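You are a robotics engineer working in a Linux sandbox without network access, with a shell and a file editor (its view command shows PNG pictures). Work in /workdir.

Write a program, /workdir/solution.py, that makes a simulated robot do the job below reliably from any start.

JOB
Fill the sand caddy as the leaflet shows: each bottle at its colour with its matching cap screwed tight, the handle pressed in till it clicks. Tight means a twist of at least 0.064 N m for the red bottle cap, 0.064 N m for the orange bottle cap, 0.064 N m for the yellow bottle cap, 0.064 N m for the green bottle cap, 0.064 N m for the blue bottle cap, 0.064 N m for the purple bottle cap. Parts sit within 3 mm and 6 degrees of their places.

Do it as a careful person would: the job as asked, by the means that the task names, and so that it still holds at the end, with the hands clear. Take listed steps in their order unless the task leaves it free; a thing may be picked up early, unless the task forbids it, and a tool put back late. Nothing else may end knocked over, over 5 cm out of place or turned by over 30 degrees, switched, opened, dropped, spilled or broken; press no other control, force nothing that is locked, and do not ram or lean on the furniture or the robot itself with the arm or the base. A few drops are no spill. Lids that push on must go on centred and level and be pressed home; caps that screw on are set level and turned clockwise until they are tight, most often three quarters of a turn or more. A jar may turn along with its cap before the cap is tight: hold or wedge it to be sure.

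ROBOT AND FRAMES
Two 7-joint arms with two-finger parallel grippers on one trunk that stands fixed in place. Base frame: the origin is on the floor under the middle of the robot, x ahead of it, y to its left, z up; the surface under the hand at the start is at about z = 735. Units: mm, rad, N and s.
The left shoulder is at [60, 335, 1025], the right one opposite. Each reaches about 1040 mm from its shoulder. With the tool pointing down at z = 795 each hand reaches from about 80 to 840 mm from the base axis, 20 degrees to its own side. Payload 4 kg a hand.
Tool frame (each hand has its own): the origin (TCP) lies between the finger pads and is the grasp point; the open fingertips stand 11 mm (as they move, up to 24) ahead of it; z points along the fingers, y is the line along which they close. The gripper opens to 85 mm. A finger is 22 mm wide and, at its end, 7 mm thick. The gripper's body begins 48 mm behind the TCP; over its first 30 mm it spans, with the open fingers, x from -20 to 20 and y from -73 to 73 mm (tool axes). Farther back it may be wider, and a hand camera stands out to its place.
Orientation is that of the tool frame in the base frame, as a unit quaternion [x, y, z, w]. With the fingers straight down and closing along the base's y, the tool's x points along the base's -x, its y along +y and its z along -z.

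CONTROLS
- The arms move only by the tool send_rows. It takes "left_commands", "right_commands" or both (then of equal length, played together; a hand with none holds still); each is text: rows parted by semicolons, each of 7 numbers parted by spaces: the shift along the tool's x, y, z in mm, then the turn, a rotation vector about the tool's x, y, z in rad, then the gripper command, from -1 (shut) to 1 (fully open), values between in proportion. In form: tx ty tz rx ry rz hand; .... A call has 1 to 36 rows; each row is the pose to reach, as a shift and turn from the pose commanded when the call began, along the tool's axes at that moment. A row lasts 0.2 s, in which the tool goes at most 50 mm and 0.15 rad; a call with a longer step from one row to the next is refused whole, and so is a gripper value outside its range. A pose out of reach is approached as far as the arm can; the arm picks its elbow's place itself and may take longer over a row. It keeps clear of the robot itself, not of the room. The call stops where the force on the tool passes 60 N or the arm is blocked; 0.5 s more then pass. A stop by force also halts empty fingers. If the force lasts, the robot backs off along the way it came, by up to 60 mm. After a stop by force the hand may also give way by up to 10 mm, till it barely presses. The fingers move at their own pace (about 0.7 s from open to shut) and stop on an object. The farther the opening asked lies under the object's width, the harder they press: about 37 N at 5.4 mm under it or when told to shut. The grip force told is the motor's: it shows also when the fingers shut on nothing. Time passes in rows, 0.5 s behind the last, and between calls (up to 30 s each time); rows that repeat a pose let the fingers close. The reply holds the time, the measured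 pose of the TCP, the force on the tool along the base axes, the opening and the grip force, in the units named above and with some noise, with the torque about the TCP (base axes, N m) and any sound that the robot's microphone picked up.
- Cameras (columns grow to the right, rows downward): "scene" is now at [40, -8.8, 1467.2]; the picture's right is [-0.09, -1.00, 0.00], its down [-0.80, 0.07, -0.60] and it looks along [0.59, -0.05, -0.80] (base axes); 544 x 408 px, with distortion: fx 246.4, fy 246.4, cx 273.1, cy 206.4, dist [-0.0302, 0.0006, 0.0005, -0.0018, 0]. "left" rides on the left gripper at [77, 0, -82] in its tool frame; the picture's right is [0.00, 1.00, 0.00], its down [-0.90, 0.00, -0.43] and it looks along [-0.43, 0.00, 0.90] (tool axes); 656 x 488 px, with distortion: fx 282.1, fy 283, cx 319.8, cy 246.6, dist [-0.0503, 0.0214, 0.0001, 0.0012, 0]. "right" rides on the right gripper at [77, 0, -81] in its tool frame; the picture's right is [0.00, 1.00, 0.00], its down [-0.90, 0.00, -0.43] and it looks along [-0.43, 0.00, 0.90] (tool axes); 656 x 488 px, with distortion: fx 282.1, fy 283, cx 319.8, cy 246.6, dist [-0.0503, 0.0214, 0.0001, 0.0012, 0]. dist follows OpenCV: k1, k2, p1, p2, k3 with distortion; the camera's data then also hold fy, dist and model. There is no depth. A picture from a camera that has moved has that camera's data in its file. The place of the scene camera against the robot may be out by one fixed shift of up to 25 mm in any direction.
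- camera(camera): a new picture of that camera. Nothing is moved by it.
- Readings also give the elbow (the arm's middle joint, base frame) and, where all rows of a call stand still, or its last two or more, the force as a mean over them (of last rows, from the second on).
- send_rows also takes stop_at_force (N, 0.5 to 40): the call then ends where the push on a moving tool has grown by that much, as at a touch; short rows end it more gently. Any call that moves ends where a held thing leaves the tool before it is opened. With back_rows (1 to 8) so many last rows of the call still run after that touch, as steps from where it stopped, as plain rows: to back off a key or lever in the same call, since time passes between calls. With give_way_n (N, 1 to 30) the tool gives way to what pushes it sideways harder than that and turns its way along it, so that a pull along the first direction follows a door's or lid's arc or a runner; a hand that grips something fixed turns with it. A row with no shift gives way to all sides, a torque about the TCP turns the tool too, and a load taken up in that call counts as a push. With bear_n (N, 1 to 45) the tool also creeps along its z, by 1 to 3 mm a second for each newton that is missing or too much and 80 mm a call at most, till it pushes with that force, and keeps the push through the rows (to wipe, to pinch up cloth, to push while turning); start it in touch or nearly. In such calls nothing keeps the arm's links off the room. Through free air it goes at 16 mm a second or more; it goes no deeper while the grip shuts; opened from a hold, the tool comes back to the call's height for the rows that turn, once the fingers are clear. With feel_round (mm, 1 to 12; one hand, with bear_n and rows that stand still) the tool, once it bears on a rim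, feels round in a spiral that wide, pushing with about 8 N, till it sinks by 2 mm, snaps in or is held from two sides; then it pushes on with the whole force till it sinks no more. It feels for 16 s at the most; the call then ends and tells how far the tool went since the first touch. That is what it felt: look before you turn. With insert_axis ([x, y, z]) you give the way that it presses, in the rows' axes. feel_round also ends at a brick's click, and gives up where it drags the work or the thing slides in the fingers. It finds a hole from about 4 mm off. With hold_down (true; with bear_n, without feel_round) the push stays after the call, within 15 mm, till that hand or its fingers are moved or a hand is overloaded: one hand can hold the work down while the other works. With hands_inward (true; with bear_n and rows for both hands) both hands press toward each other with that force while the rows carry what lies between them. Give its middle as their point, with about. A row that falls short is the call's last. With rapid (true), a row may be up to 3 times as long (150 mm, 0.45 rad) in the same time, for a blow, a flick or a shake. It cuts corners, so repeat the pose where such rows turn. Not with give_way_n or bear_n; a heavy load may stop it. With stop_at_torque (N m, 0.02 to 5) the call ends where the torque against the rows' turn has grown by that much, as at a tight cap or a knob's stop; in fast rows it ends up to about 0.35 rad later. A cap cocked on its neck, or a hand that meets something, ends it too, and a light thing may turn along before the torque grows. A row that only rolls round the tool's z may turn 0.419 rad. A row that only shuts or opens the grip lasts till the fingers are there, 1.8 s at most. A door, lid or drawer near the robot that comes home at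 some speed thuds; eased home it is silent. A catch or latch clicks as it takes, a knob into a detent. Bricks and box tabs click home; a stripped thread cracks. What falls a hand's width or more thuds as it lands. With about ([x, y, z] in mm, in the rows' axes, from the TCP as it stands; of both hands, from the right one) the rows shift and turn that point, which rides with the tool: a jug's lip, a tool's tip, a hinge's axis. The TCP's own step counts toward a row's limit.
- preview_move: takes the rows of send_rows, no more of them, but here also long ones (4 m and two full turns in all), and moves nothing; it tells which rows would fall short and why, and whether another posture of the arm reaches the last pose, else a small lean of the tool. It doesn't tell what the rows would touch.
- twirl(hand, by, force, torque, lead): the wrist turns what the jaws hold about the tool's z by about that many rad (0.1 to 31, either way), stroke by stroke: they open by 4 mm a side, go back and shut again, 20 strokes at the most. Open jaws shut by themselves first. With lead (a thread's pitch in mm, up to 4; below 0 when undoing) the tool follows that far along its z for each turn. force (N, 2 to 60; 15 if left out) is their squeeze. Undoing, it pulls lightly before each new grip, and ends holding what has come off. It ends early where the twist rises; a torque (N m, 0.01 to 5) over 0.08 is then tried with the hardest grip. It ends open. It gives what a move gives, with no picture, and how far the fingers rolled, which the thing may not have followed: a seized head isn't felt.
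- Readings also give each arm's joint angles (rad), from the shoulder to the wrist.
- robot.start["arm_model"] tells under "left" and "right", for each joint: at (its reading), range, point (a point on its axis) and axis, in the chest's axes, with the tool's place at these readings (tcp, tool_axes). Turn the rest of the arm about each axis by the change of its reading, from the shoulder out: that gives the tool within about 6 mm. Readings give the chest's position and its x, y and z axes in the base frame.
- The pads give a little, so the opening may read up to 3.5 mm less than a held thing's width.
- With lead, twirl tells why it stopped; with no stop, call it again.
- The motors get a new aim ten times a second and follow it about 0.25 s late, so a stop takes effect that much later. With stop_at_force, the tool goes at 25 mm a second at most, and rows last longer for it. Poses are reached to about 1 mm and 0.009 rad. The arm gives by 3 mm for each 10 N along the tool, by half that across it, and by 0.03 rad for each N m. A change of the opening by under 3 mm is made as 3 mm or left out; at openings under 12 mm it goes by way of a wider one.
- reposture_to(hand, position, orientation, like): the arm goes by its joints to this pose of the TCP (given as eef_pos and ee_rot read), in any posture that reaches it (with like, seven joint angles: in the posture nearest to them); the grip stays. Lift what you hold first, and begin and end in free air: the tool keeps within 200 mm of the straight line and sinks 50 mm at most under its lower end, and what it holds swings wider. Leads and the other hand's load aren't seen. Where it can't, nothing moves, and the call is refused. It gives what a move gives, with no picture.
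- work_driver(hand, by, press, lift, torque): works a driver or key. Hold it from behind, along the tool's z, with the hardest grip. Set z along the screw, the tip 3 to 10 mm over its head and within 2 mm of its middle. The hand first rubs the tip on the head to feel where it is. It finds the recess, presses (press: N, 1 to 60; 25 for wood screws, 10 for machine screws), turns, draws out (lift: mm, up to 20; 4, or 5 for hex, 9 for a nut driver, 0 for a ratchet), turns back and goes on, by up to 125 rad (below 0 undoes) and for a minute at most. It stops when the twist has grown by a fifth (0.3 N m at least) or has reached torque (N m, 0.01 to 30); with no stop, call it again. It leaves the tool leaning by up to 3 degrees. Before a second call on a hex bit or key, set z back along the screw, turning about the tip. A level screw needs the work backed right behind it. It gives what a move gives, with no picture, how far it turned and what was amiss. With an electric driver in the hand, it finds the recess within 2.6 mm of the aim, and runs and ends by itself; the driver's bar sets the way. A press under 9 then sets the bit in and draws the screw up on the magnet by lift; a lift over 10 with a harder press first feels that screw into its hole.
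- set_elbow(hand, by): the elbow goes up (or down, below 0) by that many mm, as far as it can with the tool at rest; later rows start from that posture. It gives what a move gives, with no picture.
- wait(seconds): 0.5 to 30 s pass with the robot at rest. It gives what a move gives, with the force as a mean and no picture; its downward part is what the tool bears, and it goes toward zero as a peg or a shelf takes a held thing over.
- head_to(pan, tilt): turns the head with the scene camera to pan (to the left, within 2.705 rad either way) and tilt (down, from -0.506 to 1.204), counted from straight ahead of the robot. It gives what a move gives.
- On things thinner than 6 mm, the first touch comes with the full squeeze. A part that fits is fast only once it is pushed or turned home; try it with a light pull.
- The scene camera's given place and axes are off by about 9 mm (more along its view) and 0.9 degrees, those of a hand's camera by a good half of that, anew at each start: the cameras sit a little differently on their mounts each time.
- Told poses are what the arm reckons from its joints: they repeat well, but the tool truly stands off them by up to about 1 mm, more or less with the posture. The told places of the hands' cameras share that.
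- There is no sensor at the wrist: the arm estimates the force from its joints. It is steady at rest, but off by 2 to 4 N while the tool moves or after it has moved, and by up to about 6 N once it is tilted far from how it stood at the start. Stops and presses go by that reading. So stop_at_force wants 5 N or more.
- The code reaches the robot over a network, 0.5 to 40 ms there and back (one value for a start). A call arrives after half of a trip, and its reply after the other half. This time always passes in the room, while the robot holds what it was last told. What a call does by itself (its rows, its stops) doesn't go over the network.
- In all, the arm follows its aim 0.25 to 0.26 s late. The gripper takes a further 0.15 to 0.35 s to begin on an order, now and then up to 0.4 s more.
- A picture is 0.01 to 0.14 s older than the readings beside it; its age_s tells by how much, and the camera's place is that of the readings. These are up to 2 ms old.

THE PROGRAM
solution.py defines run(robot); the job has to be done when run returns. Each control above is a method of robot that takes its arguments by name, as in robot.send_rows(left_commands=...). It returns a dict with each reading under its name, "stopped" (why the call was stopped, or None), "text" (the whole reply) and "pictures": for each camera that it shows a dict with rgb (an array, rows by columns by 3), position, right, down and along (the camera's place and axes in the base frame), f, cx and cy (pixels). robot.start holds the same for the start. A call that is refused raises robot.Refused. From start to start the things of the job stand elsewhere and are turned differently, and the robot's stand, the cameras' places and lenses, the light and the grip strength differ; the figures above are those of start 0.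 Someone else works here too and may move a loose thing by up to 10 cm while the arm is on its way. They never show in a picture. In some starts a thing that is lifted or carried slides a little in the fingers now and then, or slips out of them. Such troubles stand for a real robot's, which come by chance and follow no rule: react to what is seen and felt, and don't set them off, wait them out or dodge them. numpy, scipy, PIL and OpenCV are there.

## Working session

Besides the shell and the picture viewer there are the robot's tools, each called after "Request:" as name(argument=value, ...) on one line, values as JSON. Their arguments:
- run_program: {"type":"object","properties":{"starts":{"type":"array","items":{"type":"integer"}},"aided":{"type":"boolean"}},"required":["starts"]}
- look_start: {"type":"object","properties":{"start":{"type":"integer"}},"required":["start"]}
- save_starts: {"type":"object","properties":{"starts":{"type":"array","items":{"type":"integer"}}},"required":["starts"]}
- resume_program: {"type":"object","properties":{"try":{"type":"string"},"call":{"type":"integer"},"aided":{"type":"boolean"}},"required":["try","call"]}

Start 0 reads:
time_s: 0.0
left_eef_pos: [524.1, 144.9, 1017.4]
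left_ee_rot: [-0.001, 1.0, 0.0, 0.0]
left_ft_force: [0.0, 0.0, 0.0]
left_ft_torque: [0.0, 0.0, 0.0]
left_width: 85.3
left_finger_force: 0.1
left_joint angles: [0.093, 0.527, -0.487, 1.309, 0.243, 1.363, 2.569]
left_elbow: [269.1, 317.1, 1390.1]
right_eef_pos: [553.9, -356.3, 1019.1]
right_ee_rot: [0.0, 1.0, 0.0, 0.0]
right_ft_force: [0.0, 0.0, 0.0]
right_ft_torque: [0.0, 0.0, 0.0]
right_width: 85.3
right_finger_force: 0.1
right_joint angles: [0.475, 0.569, 0.922, 1.361, -0.449, 1.426, -2.709]
right_elbow: [268.9, -231.9, 1376.0]
chest position: [-0.1, -0.1, 1024.9]
chest axes: [[1.0, 0.0, 0.0], [0.0, 1.0, 0.0], [0.0, 0.0, 1.0]]
head pan, tilt: [-0.091, 0.93]
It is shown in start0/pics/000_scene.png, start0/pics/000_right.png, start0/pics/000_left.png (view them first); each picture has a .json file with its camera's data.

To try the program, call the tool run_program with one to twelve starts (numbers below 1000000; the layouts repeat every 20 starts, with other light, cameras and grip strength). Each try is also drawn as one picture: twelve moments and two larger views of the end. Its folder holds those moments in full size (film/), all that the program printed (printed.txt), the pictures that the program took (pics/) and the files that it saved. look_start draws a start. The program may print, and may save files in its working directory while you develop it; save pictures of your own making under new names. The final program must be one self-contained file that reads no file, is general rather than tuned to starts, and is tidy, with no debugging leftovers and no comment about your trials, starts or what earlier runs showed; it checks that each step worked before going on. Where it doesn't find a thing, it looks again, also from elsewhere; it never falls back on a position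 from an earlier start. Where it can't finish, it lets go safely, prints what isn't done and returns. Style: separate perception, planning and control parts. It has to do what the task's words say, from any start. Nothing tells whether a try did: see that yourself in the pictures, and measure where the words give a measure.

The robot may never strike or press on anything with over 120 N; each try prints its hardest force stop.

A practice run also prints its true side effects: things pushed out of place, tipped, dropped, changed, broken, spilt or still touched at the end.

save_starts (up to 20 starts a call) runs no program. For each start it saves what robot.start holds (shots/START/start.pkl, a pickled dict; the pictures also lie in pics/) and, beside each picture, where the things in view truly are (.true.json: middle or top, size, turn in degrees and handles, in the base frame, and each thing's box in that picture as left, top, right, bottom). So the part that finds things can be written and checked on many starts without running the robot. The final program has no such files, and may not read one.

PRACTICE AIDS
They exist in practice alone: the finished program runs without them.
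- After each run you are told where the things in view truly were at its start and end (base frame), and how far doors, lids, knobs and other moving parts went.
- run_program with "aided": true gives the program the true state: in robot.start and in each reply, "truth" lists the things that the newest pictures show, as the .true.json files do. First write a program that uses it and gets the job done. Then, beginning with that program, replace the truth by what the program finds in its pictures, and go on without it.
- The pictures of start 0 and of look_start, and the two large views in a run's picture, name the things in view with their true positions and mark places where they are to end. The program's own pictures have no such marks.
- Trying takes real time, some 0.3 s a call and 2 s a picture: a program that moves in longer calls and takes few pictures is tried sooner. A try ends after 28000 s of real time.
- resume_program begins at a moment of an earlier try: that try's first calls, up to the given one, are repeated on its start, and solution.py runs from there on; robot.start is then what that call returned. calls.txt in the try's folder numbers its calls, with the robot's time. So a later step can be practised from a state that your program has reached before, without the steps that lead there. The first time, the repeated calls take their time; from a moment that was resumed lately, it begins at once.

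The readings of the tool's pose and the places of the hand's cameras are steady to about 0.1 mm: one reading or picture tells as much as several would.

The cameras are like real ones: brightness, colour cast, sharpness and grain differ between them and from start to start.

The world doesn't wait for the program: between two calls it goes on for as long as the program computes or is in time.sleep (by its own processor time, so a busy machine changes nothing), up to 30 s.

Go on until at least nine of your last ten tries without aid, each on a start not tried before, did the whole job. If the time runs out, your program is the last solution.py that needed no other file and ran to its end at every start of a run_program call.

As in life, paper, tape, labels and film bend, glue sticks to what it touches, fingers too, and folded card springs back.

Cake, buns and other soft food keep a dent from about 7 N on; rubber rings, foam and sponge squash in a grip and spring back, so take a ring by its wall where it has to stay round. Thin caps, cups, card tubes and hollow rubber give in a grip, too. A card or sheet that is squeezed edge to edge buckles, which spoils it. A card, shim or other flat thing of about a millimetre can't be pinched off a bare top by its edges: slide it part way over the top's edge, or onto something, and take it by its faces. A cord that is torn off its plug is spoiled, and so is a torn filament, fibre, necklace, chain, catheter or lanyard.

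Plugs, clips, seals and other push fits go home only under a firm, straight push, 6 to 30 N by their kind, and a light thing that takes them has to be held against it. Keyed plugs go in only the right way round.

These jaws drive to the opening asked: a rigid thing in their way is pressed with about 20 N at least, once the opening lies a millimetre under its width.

```bash
cd /workdir; ls -laR . | head -100; nproc; free -g; python3 -V; pip list 2>/dev/null
```

```text
.:
total 16
drwxr-xr-x  4 agent agent 4096 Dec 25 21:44 .
drwxr-xr-x 22 root  root  4096 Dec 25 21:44 ..
drwxr-xr-x  2 agent agent 4096 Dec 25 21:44 pics
drwxr-xr-x  3 agent agent 4096 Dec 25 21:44 start0

./pics:
total 8
drwxr-xr-x 2 agent agent 4096 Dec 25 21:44 .
drwxr-xr-x 4 agent agent 4096 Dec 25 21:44 ..

./start0:
total 12
drwxr-xr-x 3 agent agent 4096 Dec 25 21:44 .
drwxr-xr-x 4 agent agent 4096 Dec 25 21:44 ..
drwxr-xr-x 2 agent agent 4096 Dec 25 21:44 pics

./start0/pics:
total 1220
drwxr-xr-x 2 agent agent   4096 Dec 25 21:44 .
drwxr-xr-x 3 agent agent   4096 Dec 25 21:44 ..
-rw-r--r-- 1 agent agent    269 Jan  1  1970 000_left.json
-rw-r--r-- 1 agent agent 471320 Jan  1  1970 000_left.png
-rw-r--r-- 1 agent agent    272 Jan  1  1970 000_right.json
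-rw-r--r-- 1 agent agent 426171 Jan  1  1970 000_right.png
-rw-r--r-- 1 agent agent    274 Jan  1  1970 000_scene.json
-rw-r--r-- 1 agent agent 321677 Jan  1  1970 000_scene.png
2
               total        used        free      shared  buff/cache   available
Mem:               3           0           3           0           0           3
Swap:              0           0           0
Python 3.13.15
```

View /workdir/start0/pics/000_scene.png

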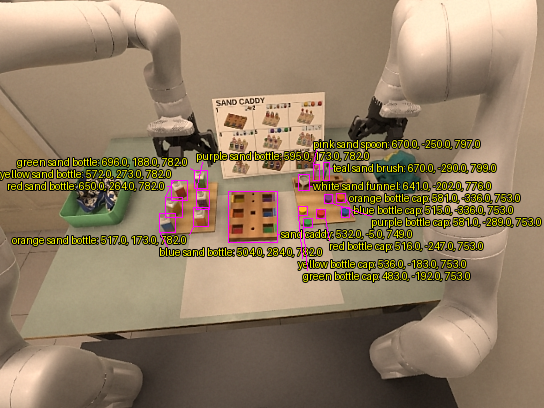

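View /workdir/start0/pics/000_right.png

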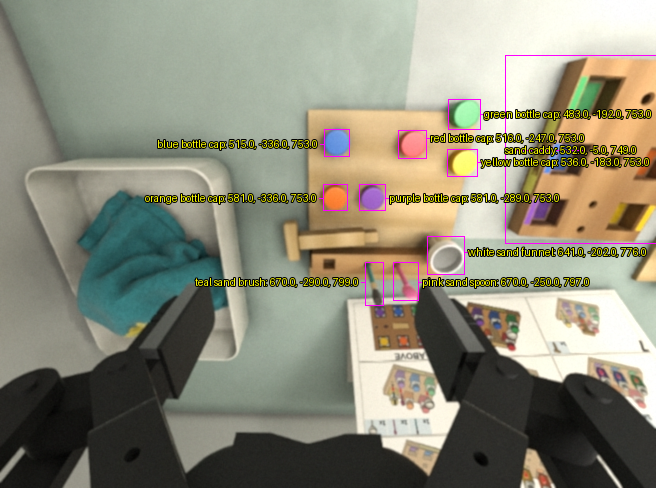

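View /workdir/start0/pics/000_left.png

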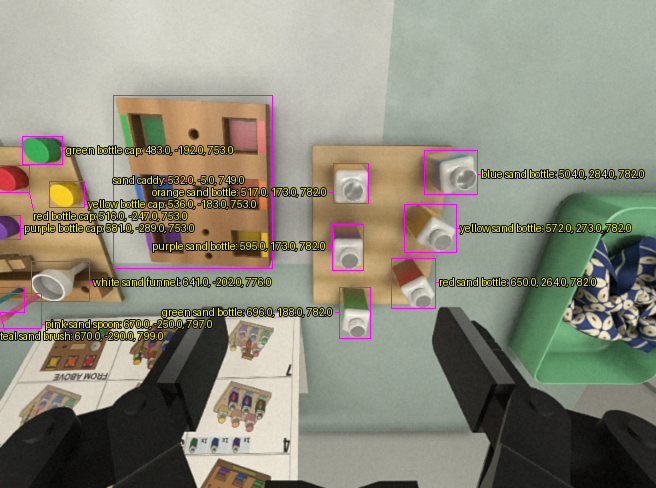

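Request:
save_starts(starts=[0,1,2,3,4,5,6,7,8,9,10,11,12,13,14,15,16,17,18,19])

```text
shots/0: start.pkl, pics/000_scene.true.json, pics/000_right.true.json, pics/000_left.true.json
shots/1: start.pkl, pics/000_scene.true.json, pics/000_right.true.json, pics/000_left.true.json
shots/2: start.pkl, pics/000_scene.true.json, pics/000_right.true.json, pics/000_left.true.json
shots/3: start.pkl, pics/000_scene.true.json, pics/000_right.true.json, pics/000_left.true.json
shots/4: start.pkl, pics/000_scene.true.json, pics/000_right.true.json, pics/000_left.true.json
shots/5: start.pkl, pics/000_scene.true.json, pics/000_right.true.json, pics/000_left.true.json
shots/6: start.pkl, pics/000_scene.true.json, pics/000_right.true.json, pics/000_left.true.json
shots/7: start.pkl, pics/000_scene.true.json, pics/000_right.true.json, pics/000_left.true.json
shots/8: start.pkl, pics/000_scene.true.json, pics/000_right.true.json, pics/000_left.true.json
shots/9: start.pkl, pics/000_scene.true.json, pics/000_right.true.json, pics/000_left.true.json
shots/10: start.pkl, pics/000_scene.true.json, pics/000_right.true.json, pics/000_left.true.json
shots/11: start.pkl, pics/000_scene.true.json, pics/000_right.true.json, pics/000_left.true.json
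shots/12: start.pkl, pics/000_scene.true.json, pics/000_right.true.json, pics/000_left.true.json
shots/13: start.pkl, pics/000_scene.true.json, pics/000_right.true.json, pics/000_left.true.json
shots/14: start.pkl, pics/000_scene.true.json, pics/000_right.true.json, pics/000_left.true.json
shots/15: start.pkl, pics/000_scene.true.json, pics/000_right.true.json, pics/000_left.true.json
shots/16: start.pkl, pics/000_scene.true.json, pics/000_right.true.json, pics/000_left.true.json
shots/17: start.pkl, pics/000_scene.true.json, pics/000_right.true.json, pics/000_left.true.json
shots/18: start.pkl, pics/000_scene.true.json, pics/000_right.true.json, pics/000_left.true.json
shots/19: start.pkl, pics/000_scene.true.json, pics/000_right.true.json, pics/000_left.true.json
```

```bash
cd /workdir; cat start0/pics/*.json; python3 -c "
import numpy, scipy, cv2, PIL; print(numpy.__version__, scipy.__version__, cv2.__version__, PIL.__version__)"; python3 -c "import matplotlib"; python3 -c "import sklearn"; python3 -c "import torch"; which gcc g++
```

```text
{"position": [446.5, 145.5, 1099.4], "right": [-0.0013, 1.0, -0.0006], "down": [0.9022, 0.0015, 0.4313], "along": [0.4313, 0.0, -0.9022], "f": 282.1, "cx": 319.8, "cy": 246.6, "fy": 283.0, "dist": [-0.0503, 0.0214, 0.0001, 0.0012, 0], "model": "radial", "age_s": 0.043}{"position": [476.5, -356.7, 1099.2], "right": [0.0008, 1.0, -0.0006], "down": [0.9023, -0.0005, 0.431], "along": [0.431, -0.0009, -0.9023], "f": 282.1, "cx": 319.8, "cy": 246.6, "fy": 283.0, "dist": [-0.0503, 0.0214, 0.0001, 0.0012, 0], "model": "radial", "age_s": 0.039}{"position": [40.0, -8.8, 1467.2], "right": [-0.0914, -0.9958, 0.0], "down": [-0.7987, 0.0733, -0.5972], "along": [0.5947, -0.0546, -0.8021], "f": 246.4, "cx": 273.1, "cy": 206.4, "fy": 246.4, "dist":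 [-0.0302, 0.0006, 0.0005, -0.0018, 0], "model": "radial", "age_s": 0.025}2.3.5 1.16.1 4.12.0 12.3.0Traceback (most recent call last):
  File "<string>", line 1, in <module>
    import matplotlib
ModuleNotFoundError: No module named 'matplotlib'
Traceback (most recent call last):
  File "<string>", line 1, in <module>
    import sklearn
ModuleNotFoundError: No module named 'sklearn'
Traceback (most recent call last):
  File "<string>", line 1, in <module>
    import torch
ModuleNotFoundError: No module named 'torch'
which: no gcc in (/usr/local/sbin:/usr/local/bin:/usr/sbin:/usr/bin:/sbin:/bin)
which: no g++ in (/usr/local/sbin:/usr/local/bin:/usr/sbin:/usr/bin:/sbin:/bin)
```

```bash
cd /workdir; ls -R shots/0; cat shots/0/pics/000_scene.true.json; echo; python3 -c "
import pickle
s=pickle.load(open('shots/0/start.pkl','rb'))
for k,v in s.items():
    if k=='pictures':
        for c,p in v.items(): print(c,{a:(b if a!='rgb' else b.shape) for a,b in p.items()})
    else: print(k,repr(v))
"
```

```text
shots/0:
pics
start.pkl

shots/0/pics:
000_left.json
000_left.png
000_left.true.json
000_right.json
000_right.png
000_right.true.json
000_scene.json
000_scene.png
000_scene.true.json
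{"time_s": 0.0, "things": [{"name": "sand caddy", "centre": [532.0, -5.0, 749.0], "size": [200.0, 162.0, 28.0], "yaw": -3.0, "tilt": 0, "foot_top_z": [735.0, 763.0], "box": [228, 191, 277, 242]}, {"name": "red sand bottle", "centre": [650.0, 264.0, 782.0], "size": [34.0, 34.0, 76.0], "yaw": 33.0, "tilt": 0, "foot_top_z": [744.0, 819.0], "box": [171, 180, 187, 200]}, {"name": "orange sand bottle", "centre": [517.0, 173.0, 782.0], "size": [34.0, 34.0, 76.0], "yaw": -90.0, "tilt": 0, "foot_top_z": [744.0, 819.0], "box": [193, 207, 208, 226]}, {"name": "yellow sand bottle", "centre": [572.0, 273.0, 782.0], "size": [34.0, 34.0, 76.0], "yaw": -28.0, "tilt": 0, "foot_top_z": [744.0, 819.0], "box": [165, 197, 182, 217]}, {"name": "green sand bottle", "centre": [696.0, 188.0, 782.0], "size": [34.0, 34.0, 76.0], "yaw": -5.0, "tilt": 0, "foot_top_z": [744.0, 819.0], "box": [194, 170, 207, 188]}, {"name": "blue sand bottle", "centre": [504.0, 284.0, 782.0], "size": [34.0, 34.0, 76.0], "yaw": 14.0, "tilt": 0, "foot_top_z": [744.0, 819.0], "box": [159, 213, 175, 232]}, {"name": "purple sand bottle", "centre": [595.0, 173.0, 782.0], "size": [34.0, 34.0, 76.0], "yaw": -90.0, "tilt": 0, "foot_top_z": [744.0, 819.0], "box": [196, 190, 209, 209]}, {"name": "white sand funnel", "centre": [641.0, -202.0, 776.0], "size": [40.0, 40.0, 64.0], "yaw": 167.0, "tilt": 0, "foot_top_z": [744.0, 808.0], "box": [298, 174, 309, 190]}, {"name": "pink sand spoon", "centre": [670.0, -250.0, 797.0], "size": [18.0, 6.0, 101.0], "yaw": -90.0, "tilt": 0, "foot_top_z": [747.0, 848.0], "box": [313, 164, 319, 180]}, {"name": "teal sand brush", "centre": [670.0, -290.0, 799.0], "size": [11.0, 11.0, 104.0], "yaw": -90.0, "tilt": 0, "foot_top_z": [747.0, 851.0], "box": [323, 162, 329, 180]}, {"name": "red bottle cap",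 "centre": [516.0, -247.0, 753.0], "size": [29.0, 29.0, 18.0], "yaw": -86.0, "tilt": 0, "foot_top_z": [744.0, 762.0], "box": [316, 209, 325, 218]}, {"name": "orange bottle cap", "centre": [581.0, -336.0, 753.0], "size": [29.0, 29.0, 18.0], "yaw": -90.0, "tilt": 0, "foot_top_z": [744.0, 762.0], "box": [336, 193, 345, 202]}, {"name": "yellow bottle cap", "centre": [536.0, -183.0, 753.0], "size": [29.0, 29.0, 18.0], "yaw": -48.0, "tilt": 0, "foot_top_z": [744.0, 762.0], "box": [298, 206, 307, 215]}, {"name": "green bottle cap", "centre": [483.0, -192.0, 753.0], "size": [29.0, 29.0, 18.0], "yaw": 83.0, "tilt": 0, "foot_top_z": [744.0, 762.0], "box": [303, 218, 312, 227]}, {"name": "blue bottle cap", "centre": [515.0, -336.0, 753.0], "size": [29.0, 29.0, 18.0], "yaw": -90.0, "tilt": 0, "foot_top_z": [744.0, 762.0], "box": [341, 207, 349, 217]}, {"name": "purple bottle cap", "centre": [581.0, -289.0, 753.0], "size": [29.0, 29.0, 18.0], "yaw": 119.0, "tilt": 0, "foot_top_z": [744.0, 762.0], "box": [324, 194, 332, 203]}]}
stopped None
text 'time_s: 0.0\nleft_eef_pos: [524.1, 144.9, 1017.4]\nleft_ee_rot: [-0.001, 1.0, 0.0, 0.0]\nleft_ft_force: [0.0, 0.0, 0.0]\nleft_ft_torque: [0.0, 0.0, 0.0]\nleft_width: 85.3\nleft_finger_force: 0.1\nleft_joint angles: [0.093, 0.527, -0.487, 1.309, 0.243, 1.363, 2.569]\nleft_elbow: [269.1, 317.1, 1390.1]\nright_eef_pos: [553.9, -356.3, 1019.1]\nright_ee_rot: [0.0, 1.0, 0.0, 0.0]\nright_ft_force: [0.0, 0.0, 0.0]\nright_ft_torque: [0.0, 0.0, 0.0]\nright_width: 85.3\nright_finger_force: 0.1\nright_joint angles: [0.475, 0.569, 0.922, 1.361, -0.449, 1.426, -2.709]\nright_elbow: [268.9, -231.9, 1376.0]\nchest position: [-0.1, -0.1, 1024.9]\nchest axes: [[1.0, 0.0, 0.0], [0.0, 1.0, 0.0], [0.0, 0.0, 1.0]]\nhead pan, tilt: [-0.091, 0.93]'
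time_s 0.0
left_eef_pos [524.1, 144.9, 1017.4]
left_ee_rot [-0.001, 1.0, 0.0, 0.0]
left_ft_force [0.0, 0.0, 0.0]
left_ft_torque [0.0, 0.0, 0.0]
left_width 85.3
left_finger_force 0.1
left_joint angles [0.093, 0.527, -0.487, 1.309, 0.243, 1.363, 2.569]
left_elbow [269.1, 317.1, 1390.1]
right_eef_pos [553.9, -356.3, 1019.1]
right_ee_rot [0.0, 1.0, 0.0, 0.0]
right_ft_force [0.0, 0.0, 0.0]
right_ft_torque [0.0, 0.0, 0.0]
right_width 85.3
right_finger_force 0.1
right_joint angles [0.475, 0.569, 0.922, 1.361, -0.449, 1.426, -2.709]
right_elbow [268.9, -231.9, 1376.0]
chest position [-0.1, -0.1, 1024.9]
chest axes [[1.0, 0.0, 0.0], [0.0, 1.0, 0.0], [0.0, 0.0, 1.0]]
head pan, tilt [-0.091, 0.93]
scene {'position': array([  40. ,   -8.8, 1467.2]), 'right': array([-0.0914, -0.9958,  0.    ]), 'down': array([-0.7987,  0.0733, -0.5972]), 'along': array([ 0.5947, -0.0546, -0.8021]), 'f': 246.4, 'cx': 273.1, 'cy': 206.4, 'fy': 246.4, 'dist': array([-0.0302,  0.0006,  0.0005, -0.0018,  0.    ]), 'model': 'radial', 'age_s': 0.025, 'rgb': (408, 544, 3)}
right {'position': array([ 476.5, -356.7, 1099.2]), 'right': array([ 8.e-04,  1.e+00, -6.e-04]), 'down': array([ 9.023e-01, -5.000e-04,  4.310e-01]), 'along': array([ 4.310e-01, -9.000e-04, -9.023e-01]), 'f': 282.1, 'cx': 319.8, 'cy': 246.6, 'fy': 283.0, 'dist': array([-0.0503,  0.0214,  0.0001,  0.0012,  0.    ]), 'model': 'radial', 'age_s': 0.039, 'rgb': (488, 656, 3)}
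left {'position': array([ 446.5,  145.5, 1099.4]), 'right': array([-1.3e-03,  1.0e+00, -6.0e-04]), 'down': array([0.9022, 0.0015, 0.4313]), 'along': array([ 0.4313,  0.    , -0.9022]), 'f': 282.1, 'cx': 319.8, 'cy': 246.6, 'fy': 283.0, 'dist': array([-0.0503,  0.0214,  0.0001,  0.0012,  0.    ]), 'model': 'radial', 'age_s': 0.043, 'rgb': (488, 656, 3)}
arm_model {'left': {'at': [0.09163, 0.52639, -0.48642, 1.30882, 0.24243, 1.3638, 2.56825], 'range': [[-3.05433, 3.05433], [-2.19911, 2.19911], [-3.05433, 3.05433], [0.03491, 2.53073], [-3.05433, 3.05433], [-2.04204, 2.04204], [-3.05433, 3.05433]], 'point': [[60.0, 330.0, -128.4], [60.5, 335.4, 0.0], [166.3, 332.0, 181.9], [268.5, 317.0, 365.3], [437.1, 201.3, 324.0], [524.2, 145.1, 302.3], [524.2, 144.9, 134.9]], 'axis': [[0.0, 0.0, -1.0], [0.0916, 0.9958, 0.0], [0.5003, -0.046, 0.8646], [0.4834, 0.8433, -0.2349], [0.8234, -0.5291, -0.2051], [0.5407, 0.8412, 0.0001], [0.0005, -0.0002, -1.0]], 'slides': [False, False, False, False, False, False, False], 'tcp': [524.2, 144.9, -7.2], 'tool_axes': [[-1.0, -0.0021, -0.0005], [-0.0021, 1.0, -0.0002], [0.0005, -0.0002, -1.0]]}, 'right': {'at': [0.47403, 0.56933, 0.92171, 1.36188, -0.44907, 1.42611, -2.70875], 'range': [[-3.05433, 3.05433], [-2.19911, 2.19911], [-3.05433, 3.05433], [0.03491, 2.53073], [-3.05433, 3.05433], [-2.04204, 2.04204], [-3.05433, 3.05433]], 'point': [[60.0, -330.0, -128.4], [62.5, -334.8, 0.0], [166.3, -288.7, 177.2], [269.2, -231.5, 351.6], [458.5, -312.6, 318.9], [553.8, -356.5, 303.6], [553.8, -356.3, 136.1]], 'axis': [[0.0, 0.0, 1.0], [-0.4565, 0.8897, 0.0], [-0.4797, -0.2461, -0.8422], [0.3211, 0.8441, -0.4295], [-0.8983, 0.415, 0.1441], [0.4194, 0.9078, 0.0001], [-0.0001, -0.0001, 1.0]], 'slides': [False, False, False, False, False, False, False], 'tcp':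 [553.9, -356.3, -5.9], 'tool_axes': [[-1.0, -0.0001, -0.0001], [-0.0001, 1.0, 0.0001], [0.0001, 0.0001, -1.0]]}}
```

Request:
look_start(start=1)

```text
time_s: 0.0
left_eef_pos: [522.9, 147.2, 996.0]
left_ee_rot: [0.0, 1.0, 0.0, 0.0]
left_ft_force: [0.0, 0.0, 0.0]
left_ft_torque: [0.0, 0.0, 0.0]
left_width: 85.3
left_finger_force: 0.0
left_joint angles: [-0.009, 0.574, -0.66, 1.36, 0.351, 1.325, 2.484]
left_elbow: [285.0, 339.0, 1379.9]
right_eef_pos: [276.6, -602.3, 994.1]
right_ee_rot: [0.0, 1.0, -0.001, 0.0]
right_ft_force: [0.0, 0.0, 0.0]
right_ft_torque: [0.0, 0.0, 0.0]
right_width: 85.3
right_finger_force: 0.1
right_joint angles: [-0.986, 0.157, -0.096, 1.864, 0.017, 1.119, -2.258]
right_elbow: [91.8, -387.0, 1439.9]
chest position: [0.2, 0.1, 1024.9]
chest axes: [[1.0, 0.0004, 0.0], [-0.0004, 1.0, 0.0], [0.0, 0.0, 1.0]]
head pan, tilt: [-0.195, 0.948]
pictures: runs/002_start1/pics/000_scene.png, runs/002_start1/pics/000_right.png, runs/002_start1/pics/000_left.png
```

```bash
cd /workdir; cat > mont.py <<'E'
import sys,cv2,numpy as np
def mont(files,out,cols=3,scale=1,crop=None):
    ims=[]
    for f in files:
        im=cv2.imread(f) if isinstance(f,str) else f
        if crop: im=im[crop[1]:crop[3],crop[0]:crop[2]]
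        im=cv2.resize(im,None,fx=scale,fy=scale,interpolation=cv2.INTER_CUBIC if scale>1 else cv2.INTER_AREA)
        ims.append(im)
    h=max(i.shape[0] for i in ims);w=max(i.shape[1] for i in ims)
    rows=(len(ims)+cols-1)//cols
    M=np.zeros((rows*h,cols*w,3),np.uint8)
    for k,i in enumerate(ims): M[k//cols*h:k//cols*h+i.shape[0],k%cols*w:k%cols*w+i.shape[1]]=i
    cv2.imwrite(out,M)
if __name__=='__main__':
    mont(sys.argv[4:],sys.argv[1],int(sys.argv[2]),float(sys.argv[3]))
E
mkdir -p v; python3 -c "
from mont import *
mont([f'shots/{i}/pics/000_scene.png' for i in range(20)],'v/a.png',4,1,(40,40,520,320))
mont([f'shots/0/pics/000_scene.png'],'v/b.png',1,5,(150,80,390,260))
"
python3 - <<'E'
import json,pickle
for i in range(20):
    s=pickle.load(open(f'/workdir/shots/{i}/start.pkl','rb'))
    print(i,s['left_eef_pos'],s['right_eef_pos'],s['head pan, tilt'], s['scene']['rgb'].shape, s['left']['rgb'].shape, s['left']['f'], s['scene']['f'])
    th={}
    for c in ['scene','left','right']:
        for t in json.load(open(f'/workdir/shots/{i}/pics/000_{c}.true.json'))['things']: th[t['name']]=t
    for n,t in th.items():
        print('   ',n,t['centre'],t['size'],t['yaw'],t['tilt'],t['foot_top_z']) if i<4 or 'caddy' in n or 'handle' in n else None
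E
```

```text
Traceback (most recent call last):
  File "<stdin>", line 4, in <module>
KeyError: 'scene'
```

View /workdir/v/a.png

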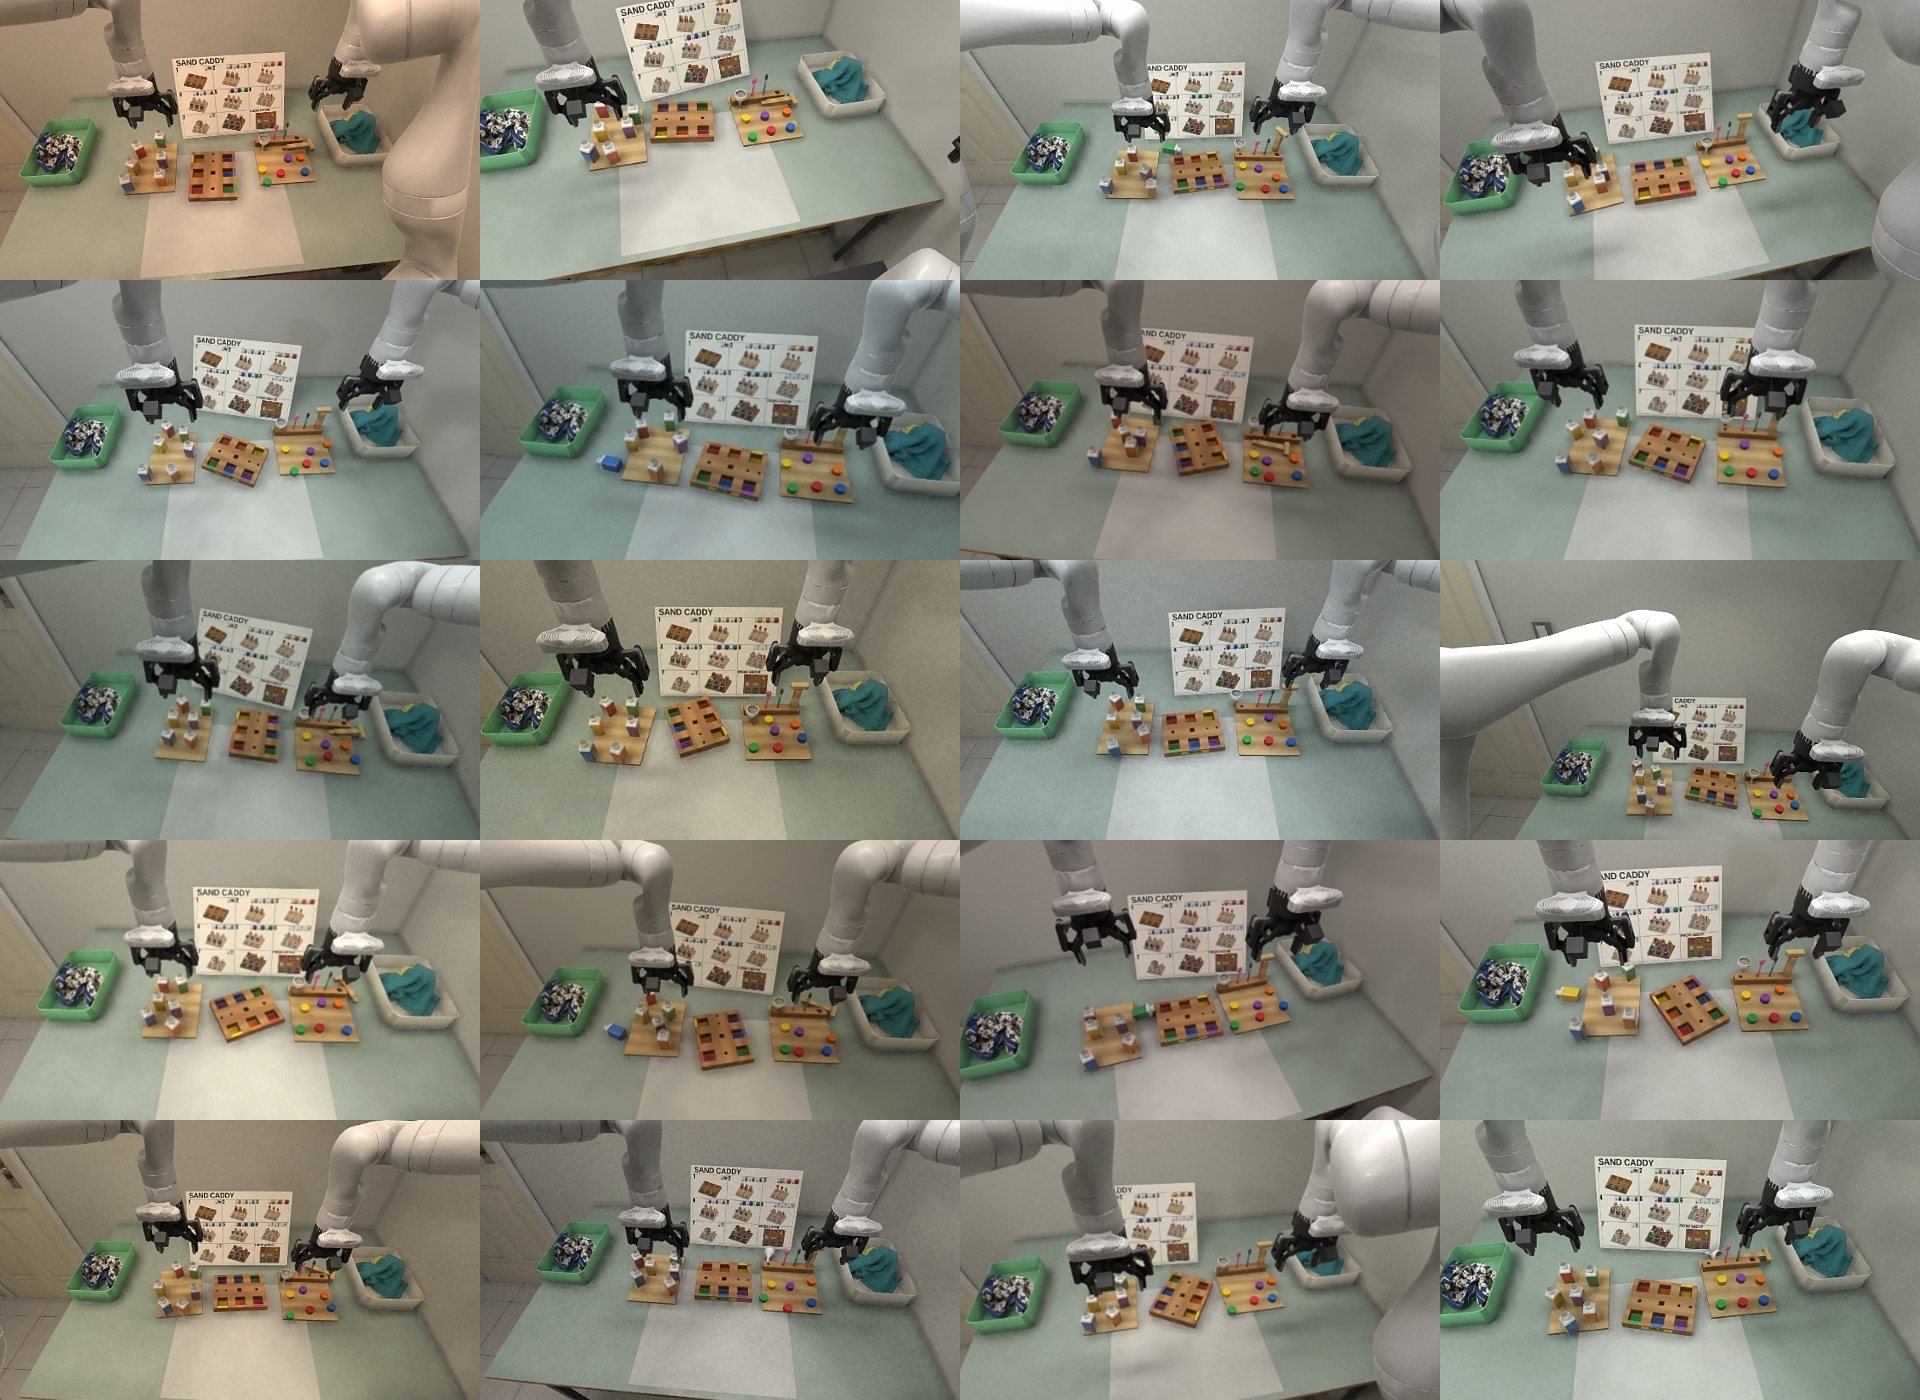

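View /workdir/v/b.png

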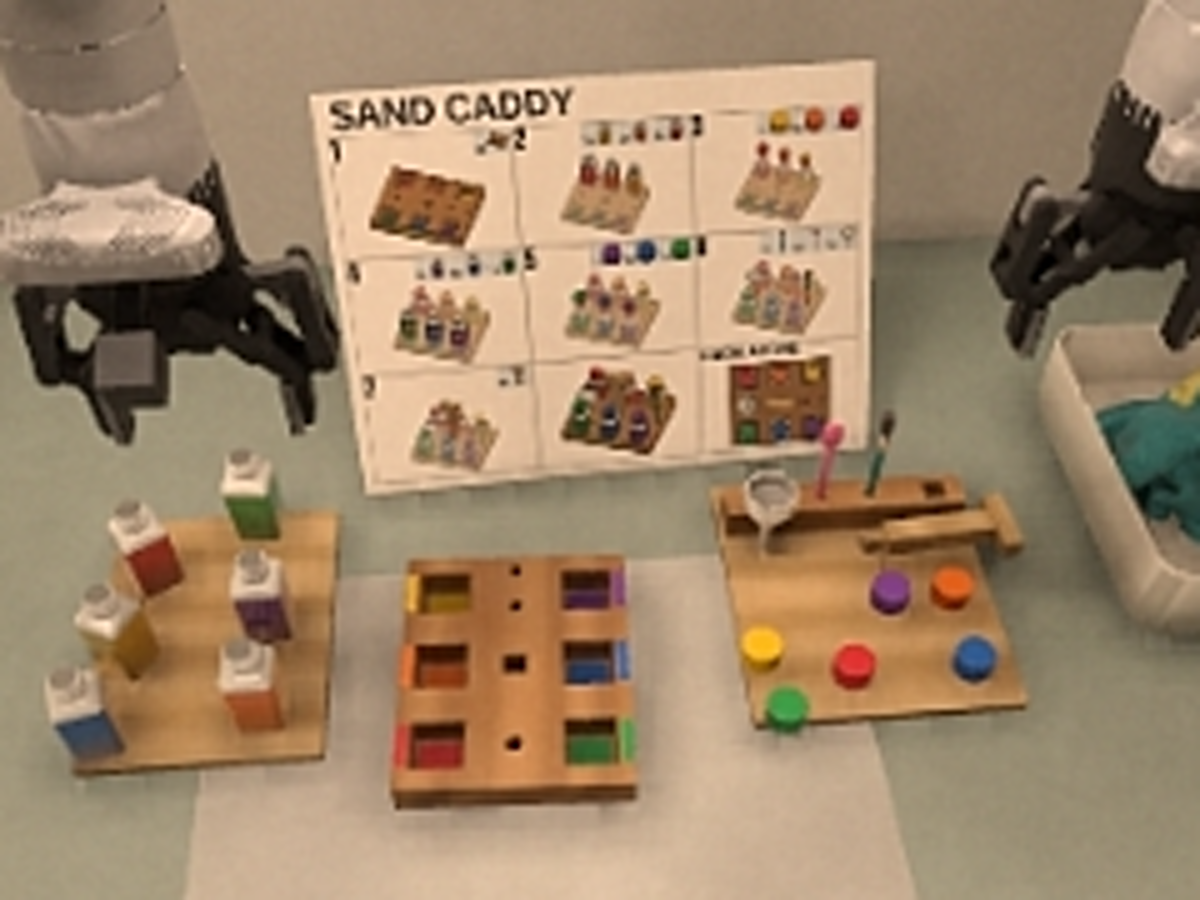

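```bash
cd /workdir; python3 - <<'E'
import json,pickle
for i in range(20):
    s=pickle.load(open(f'/workdir/shots/{i}/start.pkl','rb'))
    P=s['pictures']
    print(i,s['left_eef_pos'],s['right_eef_pos'],s['head pan, tilt'], P['scene']['rgb'].shape, P['left']['rgb'].shape, P['left']['f'], P['scene']['f'],P['scene']['position'],s['chest position'])
    th={}
    for c in ['scene','left','right']:
        for t in json.load(open(f'/workdir/shots/{i}/pics/000_{c}.true.json'))['things']: th[t['name']]=t
    for n,t in th.items():
        if i in(1,2) or 'caddy' in n or 'handle' in n or t['tilt']!=0 or 'funnel' in n:
            print('   ',n,t['centre'],t['size'],t['yaw'],t['tilt'],t['foot_top_z'],{k:v for k,v in t.items() if k not in('name','centre','size','yaw','tilt','foot_top_z','box')}) 
E
```

```text
0 [524.1, 144.9, 1017.4] [553.9, -356.3, 1019.1] [-0.091, 0.93] (408, 544, 3) (488, 656, 3) 282.1 246.4 [  40.    -8.8 1467.2] [-0.1, -0.1, 1024.9]
    sand caddy [532.0, -5.0, 749.0] [200.0, 162.0, 28.0] -3.0 0 [735.0, 763.0] {}
    white sand funnel [641.0, -202.0, 776.0] [40.0, 40.0, 64.0] 167.0 0 [744.0, 808.0] {}
1 [522.9, 147.2, 996.0] [276.6, -602.3, 994.1] [-0.195, 0.948] (408, 544, 3) (488, 656, 3) 282.1 288.9 [  37.   -18.4 1465.5] [0.2, 0.1, 1024.9]
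    sand caddy [715.0, -48.0, 749.0] [200.0, 162.0, 28.0] 81.0 0 [735.0, 763.0] {}
    red sand bottle [803.0, 206.0, 782.0] [34.0, 34.0, 76.0] -5.0 0 [744.0, 819.0] {}
    orange sand bottle [604.0, 176.0, 782.0] [34.0, 34.0, 76.0] -162.0 0 [744.0, 819.0] {}
    yellow sand bottle [695.0, 207.0, 782.0] [34.0, 34.0, 76.0] -90.0 0 [744.0, 819.0] {}
    green sand bottle [750.0, 102.0, 782.0] [34.0, 34.0, 76.0] -2.0 0 [744.0, 819.0] {}
    blue sand bottle [621.0, 239.0, 782.0] [34.0, 34.0, 76.0] 150.0 0 [744.0, 819.0] {}
    purple sand bottle [695.0, 123.0, 782.0] [34.0, 34.0, 76.0] -90.0 0 [744.0, 819.0] {}
    white sand funnel [745.0, -250.0, 776.0] [40.0, 40.0, 64.0] -5.0 0 [744.0, 808.0] {}
    pink sand spoon [770.0, -300.0, 797.0] [18.0, 6.0, 101.0] -90.0 0 [747.0, 848.0] {}
    teal sand brush [770.0, -340.0, 799.0] [11.0, 11.0, 104.0] -90.0 0 [747.0, 851.0] {}
    red bottle cap [615.0, -320.0, 753.0] [29.0, 29.0, 18.0] -90.0 0 [744.0, 762.0] {}
    orange bottle cap [684.0, -399.0, 753.0] [29.0, 29.0, 18.0] 11.0 0 [744.0, 762.0] {}
    yellow bottle cap [681.0, -254.0, 753.0] [29.0, 29.0, 18.0] -90.0 0 [744.0, 762.0] {}
    green bottle cap [601.0, -254.0, 753.0] [29.0, 29.0, 18.0] 135.0 0 [744.0, 762.0] {}
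    blue bottle cap [615.0, -386.0, 753.0] [29.0, 29.0, 18.0] -90.0 0 [744.0, 762.0] {}
    purple bottle cap [681.0, -320.0, 753.0] [29.0, 29.0, 18.0] -90.0 0 [744.0, 762.0] {}
2 [527.9, 128.7, 987.6] [497.1, -219.8, 1051.0] [0.01, 0.88] (408, 544, 3) (488, 656, 3) 282.1 239.6 [4.4700e+01 1.0000e+00 1.4723e+03] [0.0, 0.3, 1024.7]
    sand caddy [595.0, -28.0, 749.0] [200.0, 162.0, 28.0] -81.0 0 [735.0, 763.0] {}
    red sand bottle [661.0, 226.0, 782.0] [34.0, 34.0, 76.0] 1.0 0 [744.0, 819.0] {}
    orange sand bottle [502.0, 134.0, 782.0] [34.0, 34.0, 76.0] 94.0 0 [744.0, 819.0] {}
    yellow sand bottle [595.0, 257.0, 782.0] [34.0, 34.0, 76.0] -90.0 0 [744.0, 819.0] {}
    green sand bottle [711.0, 77.0, 752.0] [34.0, 34.0, 76.0] 129.0 90 [735.0, 769.0] {}
    blue sand bottle [511.0, 292.0, 782.0] [34.0, 34.0, 76.0] 81.0 0 [744.0, 819.0] {}
    purple sand bottle [566.0, 162.0, 782.0] [34.0, 34.0, 76.0] 154.0 0 [744.0, 819.0] {}
    white sand funnel [695.0, -190.0, 776.0] [40.0, 40.0, 64.0] -70.0 0 [744.0, 808.0] {}
    pink sand spoon [670.0, -250.0, 797.0] [18.0, 6.0, 101.0] -90.0 0 [747.0, 848.0] {}
    teal sand brush [670.0, -290.0, 799.0] [11.0, 11.0, 104.0] -90.0 0 [747.0, 851.0] {}
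    red bottle cap [515.0, -270.0, 753.0] [29.0, 29.0, 18.0] -90.0 0 [744.0, 762.0] {}
    orange bottle cap [567.0, -320.0, 753.0] [29.0, 29.0, 18.0] 65.0 0 [744.0, 762.0] {}
    yellow bottle cap [619.0, -201.0, 753.0] [29.0, 29.0, 18.0] -19.0 0 [744.0, 762.0] {}
    green bottle cap [525.0, -179.0, 753.0] [29.0, 29.0, 18.0] 169.0 0 [744.0, 762.0] {}
    blue bottle cap [515.0, -336.0, 753.0] [29.0, 29.0, 18.0] -90.0 0 [744.0, 762.0] {}
    purple bottle cap [609.0, -261.0, 753.0] [29.0, 29.0, 18.0] 54.0 0 [744.0, 762.0] {}
3 [446.4, 107.7, 1046.8] [479.2, -404.0, 1064.4] [-0.204, 0.822] (408, 544, 3) (488, 656, 3) 282.1 269.6 [  47.   -21.4 1478.1] [0.0, -0.0, 1024.8]
    sand caddy [645.0, -118.0, 749.0] [200.0, 162.0, 28.0] 89.0 0 [735.0, 763.0] {}
    white sand funnel [738.0, -300.0, 776.0] [40.0, 40.0, 64.0] 72.0 0 [744.0, 808.0] {}
4 [441.6, 128.4, 1087.1] [519.4, -351.7, 1027.0] [-0.028, 0.909] (408, 544, 3) (488, 656, 3) 282.1 233.1 [  42.1   -2.7 1469.2] [0.1, 0.1, 1024.8]
    sand caddy [552.0, -18.0, 749.0] [200.0, 162.0, 28.0] -116.0 0 [735.0, 763.0] {}
    white sand funnel [670.0, -196.0, 779.0] [40.0, 40.0, 64.0] -90.0 0 [747.0, 811.0] {}
5 [510.7, 185.1, 1035.7] [505.6, -200.4, 1004.7] [0.134, 0.855] (408, 544, 3) (488, 656, 3) 282.1 298.4 [  45.8   13.8 1474.8] [0.1, -0.1, 1024.8]
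    sand caddy [600.0, 31.0, 749.0] [200.0, 162.0, 28.0] -99.0 0 [735.0, 763.0] {}
    blue sand bottle [577.0, 401.0, 752.0] [34.0, 34.0, 76.0] -9.0 90 [735.0, 769.0] {}
    white sand funnel [720.0, -145.0, 779.0] [40.0, 40.0, 64.0] -90.0 0 [747.0, 811.0] {}
6 [514.7, 173.3, 1002.7] [511.6, -183.9, 986.5] [0.106, 0.867] (408, 544, 3) (488, 656, 3) 282.1 276.4 [  45.2   10.8 1473.5] [0.0, -0.1, 1024.7]
    sand caddy [648.0, 36.0, 749.0] [200.0, 162.0, 28.0] -161.0 0 [735.0, 763.0] {}
    white sand funnel [740.0, -151.0, 776.0] [40.0, 40.0, 64.0] 86.0 0 [744.0, 808.0] {}
7 [473.5, 266.9, 1040.6] [447.2, -107.4, 1065.1] [0.082, 0.901] (408, 544, 3) (488, 656, 3) 282.1 281.2 [  42.7    8.2 1470.2] [0.1, -0.0, 1024.8]
    sand caddy [576.0, 85.0, 749.0] [200.0, 162.0, 28.0] -107.0 0 [735.0, 763.0] {}
    white sand funnel [694.0, -95.0, 776.0] [40.0, 40.0, 64.0] -179.0 0 [744.0, 808.0] {}
8 [439.4, 135.1, 1087.4] [502.8, -207.5, 989.4] [0.077, 0.897] (408, 544, 3) (488, 656, 3) 282.1 261.3 [  43.     7.6 1470.5] [0.1, -0.0, 1024.7]
    sand caddy [605.0, -33.0, 749.0] [200.0, 162.0, 28.0] -4.0 0 [735.0, 763.0] {}
    white sand funnel [670.0, -195.0, 779.0] [40.0, 40.0, 64.0] -90.0 0 [747.0, 811.0] {}
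9 [426.9, 170.6, 1084.4] [503.2, -205.3, 1040.0] [-0.007, 0.897] (408, 544, 3) (488, 656, 3) 282.1 270.8 [ 4.3300e+01 -6.0000e-01  1.4706e+03] [0.1, 0.0, 1024.9]
    sand caddy [611.0, 38.0, 749.0] [200.0, 162.0, 28.0] -159.0 0 [735.0, 763.0] {}
    white sand funnel [625.0, -146.0, 776.0] [40.0, 40.0, 64.0] -65.0 0 [744.0, 808.0] {}
10 [509.4, 188.8, 994.1] [541.8, -315.8, 998.7] [0.01, 0.922] (408, 544, 3) (488, 656, 3) 282.1 253.5 [4.1100e+01 1.0000e+00 1.4681e+03] [-0.0, -0.1, 1024.7]
    sand caddy [566.0, -14.0, 749.0] [200.0, 162.0, 28.0] -82.0 0 [735.0, 763.0] {}
    white sand funnel [697.0, -172.0, 776.0] [40.0, 40.0, 64.0] 99.0 0 [744.0, 808.0] {}
11 [539.9, 61.7, 1069.6] [465.8, -280.2, 1058.8] [0.051, 0.607] (408, 544, 3) (488, 656, 3) 282.1 226.8 [  63.     6.  1502.5] [-0.1, 0.1, 1024.8]
    sand caddy [715.0, -133.0, 749.0] [200.0, 162.0, 28.0] -102.0 0 [735.0, 763.0] {}
    white sand funnel [747.0, -297.0, 776.0] [40.0, 40.0, 64.0] -117.0 0 [744.0, 808.0] {}
12 [515.0, 175.2, 995.0] [502.3, -207.2, 996.2] [0.014, 0.922] (408, 544, 3) (488, 656, 3) 282.1 268.7 [4.1200e+01 1.4000e+00 1.4682e+03] [0.1, -0.0, 1024.7]
    sand caddy [584.0, -20.0, 749.0] [200.0, 162.0, 28.0] 114.0 0 [735.0, 763.0] {}
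    white sand funnel [670.0, -195.0, 779.0] [40.0, 40.0, 64.0] -90.0 0 [747.0, 811.0] {}
13 [524.6, 143.1, 981.2] [495.2, -224.0, 1001.5] [0.049, 0.84] (408, 544, 3) (488, 656, 3) 282.1 268.4 [  47.8    5.  1476.4] [-0.0, -0.1, 1024.8]
    sand caddy [552.0, -5.0, 749.0] [200.0, 162.0, 28.0] 13.0 0 [735.0, 763.0] {}
    blue sand bottle [560.0, 351.0, 752.0] [34.0, 34.0, 76.0] 158.0 90 [735.0, 769.0] {}
    white sand funnel [670.0, -195.0, 779.0] [40.0, 40.0, 64.0] -90.0 0 [747.0, 811.0] {}
14 [541.3, 46.7, 1086.2] [447.0, -309.5, 1086.7] [-0.258, 0.888] (408, 544, 3) (488, 656, 3) 282.1 263.8 [  40.7  -25.6 1471.3] [0.2, -0.0, 1024.8]
    sand caddy [576.0, -138.0, 749.0] [200.0, 162.0, 28.0] -94.0 0 [735.0, 763.0] {}
    green sand bottle [636.0, -5.0, 762.0] [34.0, 34.0, 76.0] 175.0 72 [734.0, 790.0] {}
    white sand funnel [670.0, -295.0, 779.0] [40.0, 40.0, 64.0] -90.0 0 [747.0, 811.0] {}
15 [442.3, 125.5, 1076.2] [471.7, -269.8, 1052.0] [-0.038, 0.913] (408, 544, 3) (488, 656, 3) 282.1 292.5 [  41.9   -3.7 1469. ] [0.0, 0.1, 1024.9]
    sand caddy [564.0, -69.0, 749.0] [200.0, 162.0, 28.0] 28.0 0 [735.0, 763.0] {}
    yellow sand bottle [630.0, 305.0, 752.0] [34.0, 34.0, 76.0] 169.0 90 [735.0, 769.0] {}
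    white sand funnel [700.0, -256.0, 776.0] [40.0, 40.0, 64.0] 1.0 0 [744.0, 808.0] {}
16 [518.4, 163.8, 1033.1] [498.3, -217.9, 990.6] [0.024, 0.908] (408, 544, 3) (488, 656, 3) 282.1 224.4 [  42.4    2.4 1469.6] [-0.1, 0.1, 1024.7]
    sand caddy [593.0, -9.0, 749.0] [200.0, 162.0, 28.0] 95.0 0 [735.0, 763.0] {}
    white sand funnel [646.0, -188.0, 776.0] [40.0, 40.0, 64.0] 122.0 0 [744.0, 808.0] {}
17 [513.2, 178.7, 1002.0] [546.1, -249.0, 983.9] [0.098, 0.916] (408, 544, 3) (488, 656, 3) 282.1 245.4 [  41.1    9.5 1468.6] [-0.1, -0.1, 1024.8]
    sand caddy [640.0, 17.0, 749.0] [200.0, 162.0, 28.0] -89.0 0 [735.0, 763.0] {}
    white sand funnel [774.0, -151.0, 752.0] [40.0, 40.0, 64.0] -80.0 82 [723.0, 782.0] {}
18 [452.6, 77.9, 1065.5] [498.2, -344.1, 1023.6] [-0.162, 0.827] (408, 544, 3) (488, 656, 3) 282.1 273.9 [  47.5  -16.8 1477.6] [-0.1, 0.1, 1024.8]
    sand caddy [673.0, -79.0, 749.0] [200.0, 162.0, 28.0] 150.0 0 [735.0, 763.0] {}
    white sand funnel [770.0, -245.0, 779.0] [40.0, 40.0, 64.0] -90.0 0 [747.0, 811.0] {}
19 [508.5, 190.6, 1041.8] [476.9, -260.3, 1042.2] [-0.117, 0.922] (408, 544, 3) (488, 656, 3) 282.1 287.0 [  40.5  -11.4 1468.2] [-0.0, 0.0, 1024.7]
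    sand caddy [534.0, -28.0, 749.0] [200.0, 162.0, 28.0] -105.0 0 [735.0, 763.0] {}
    white sand funnel [722.0, -218.0, 752.0] [40.0, 40.0, 64.0] -47.0 64 [716.0, 789.0] {}
```

```bash
cd /workdir; cat > lib0.py <<'E'
import numpy as np, pickle, cv2, time
from scipy.spatial.transform import Rotation as Rot
DOWN=np.diag([-1.,1,-1])
def Rz(a): return Rot.from_rotvec([0,0,a]).as_matrix()
def Ry(a): return Rot.from_rotvec([0,a,0]).as_matrix()
def Rx(a): return Rot.from_rotvec([a,0,0]).as_matrix()
class B:
    def __init__(s,robot):
        s.r=robot; s.last=robot.start; s.g={'left':1,'right':1}; s.log=[]
    def pose(s,h): return np.array(s.last[h+'_eef_pos']),Rot.from_quat(s.last[h+'_ee_rot']).as_matrix()
    def rec(s,r,tag=''):
        if 'left_eef_pos' in r: s.last=r
        s.log.append((tag,r)); return r
    def move(s,h,p,R,g=None,step=40,rstep=0.13,**kw):
        if g is not None: s.g[h]=g
        p0,R0=s.pose(h)
        d=R0.T@(np.array(p,float)-p0); w=Rot.from_matrix(R0.T@R).as_rotvec()
        n=int(max(1,np.ceil(np.linalg.norm(d)/step),np.ceil(np.linalg.norm(w)/rstep)))
        rows=';'.join(' '.join('%.4f'%v for v in [*(d*k/n),*(w*k/n),s.g[h]]) for k in range(1,n+1))
        r=s.rec(s.r.send_rows(**{h+'_commands':rows},**kw),'move')
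        q,Q=s.pose(h)
        print('move',h,np.round(p,1),'err',np.round(q-p,1),np.round(Rot.from_matrix(Q@R.T).as_rotvec(),3),'F',r[h+'_ft_force'],'w',r[h+'_width'],r['stopped'],list(r['pictures']))
        return r
    def cam(s,c,tag=''):
        return s.rec(s.r.camera(camera=c),'cam '+tag)
    def save(s): pickle.dump(s.log,open('log.pkl','wb'))
def look_pose(target,dist,yaw=0,pitch=0):
    R=Rz(yaw)@Ry(-pitch)@DOWN
    al=R@np.array([-0.431,0,0.9023])
    c=np.array(target,float)-al*dist
    return c-R@np.array([77,0,-82.]),R
E
cat > e1.py <<'E'
def run(robot):
    b=B(robot)
    print([x for x in dir(robot) if not x.startswith('__')])
    r=b.move('right',[450,-330,1050],DOWN)
    print(r['text']); print(r.keys())
    for y in (100,0,-100):
      for z in (950,850):
        p,R=look_pose([830,y,z],230,0,0.75)
        b.move('left',p,R)
        r=b.cam('left')
    print(r['text']); print(r.keys())
    b.save()
E
cat lib0.py e1.py > solution.py
```

```text
(no output)
```

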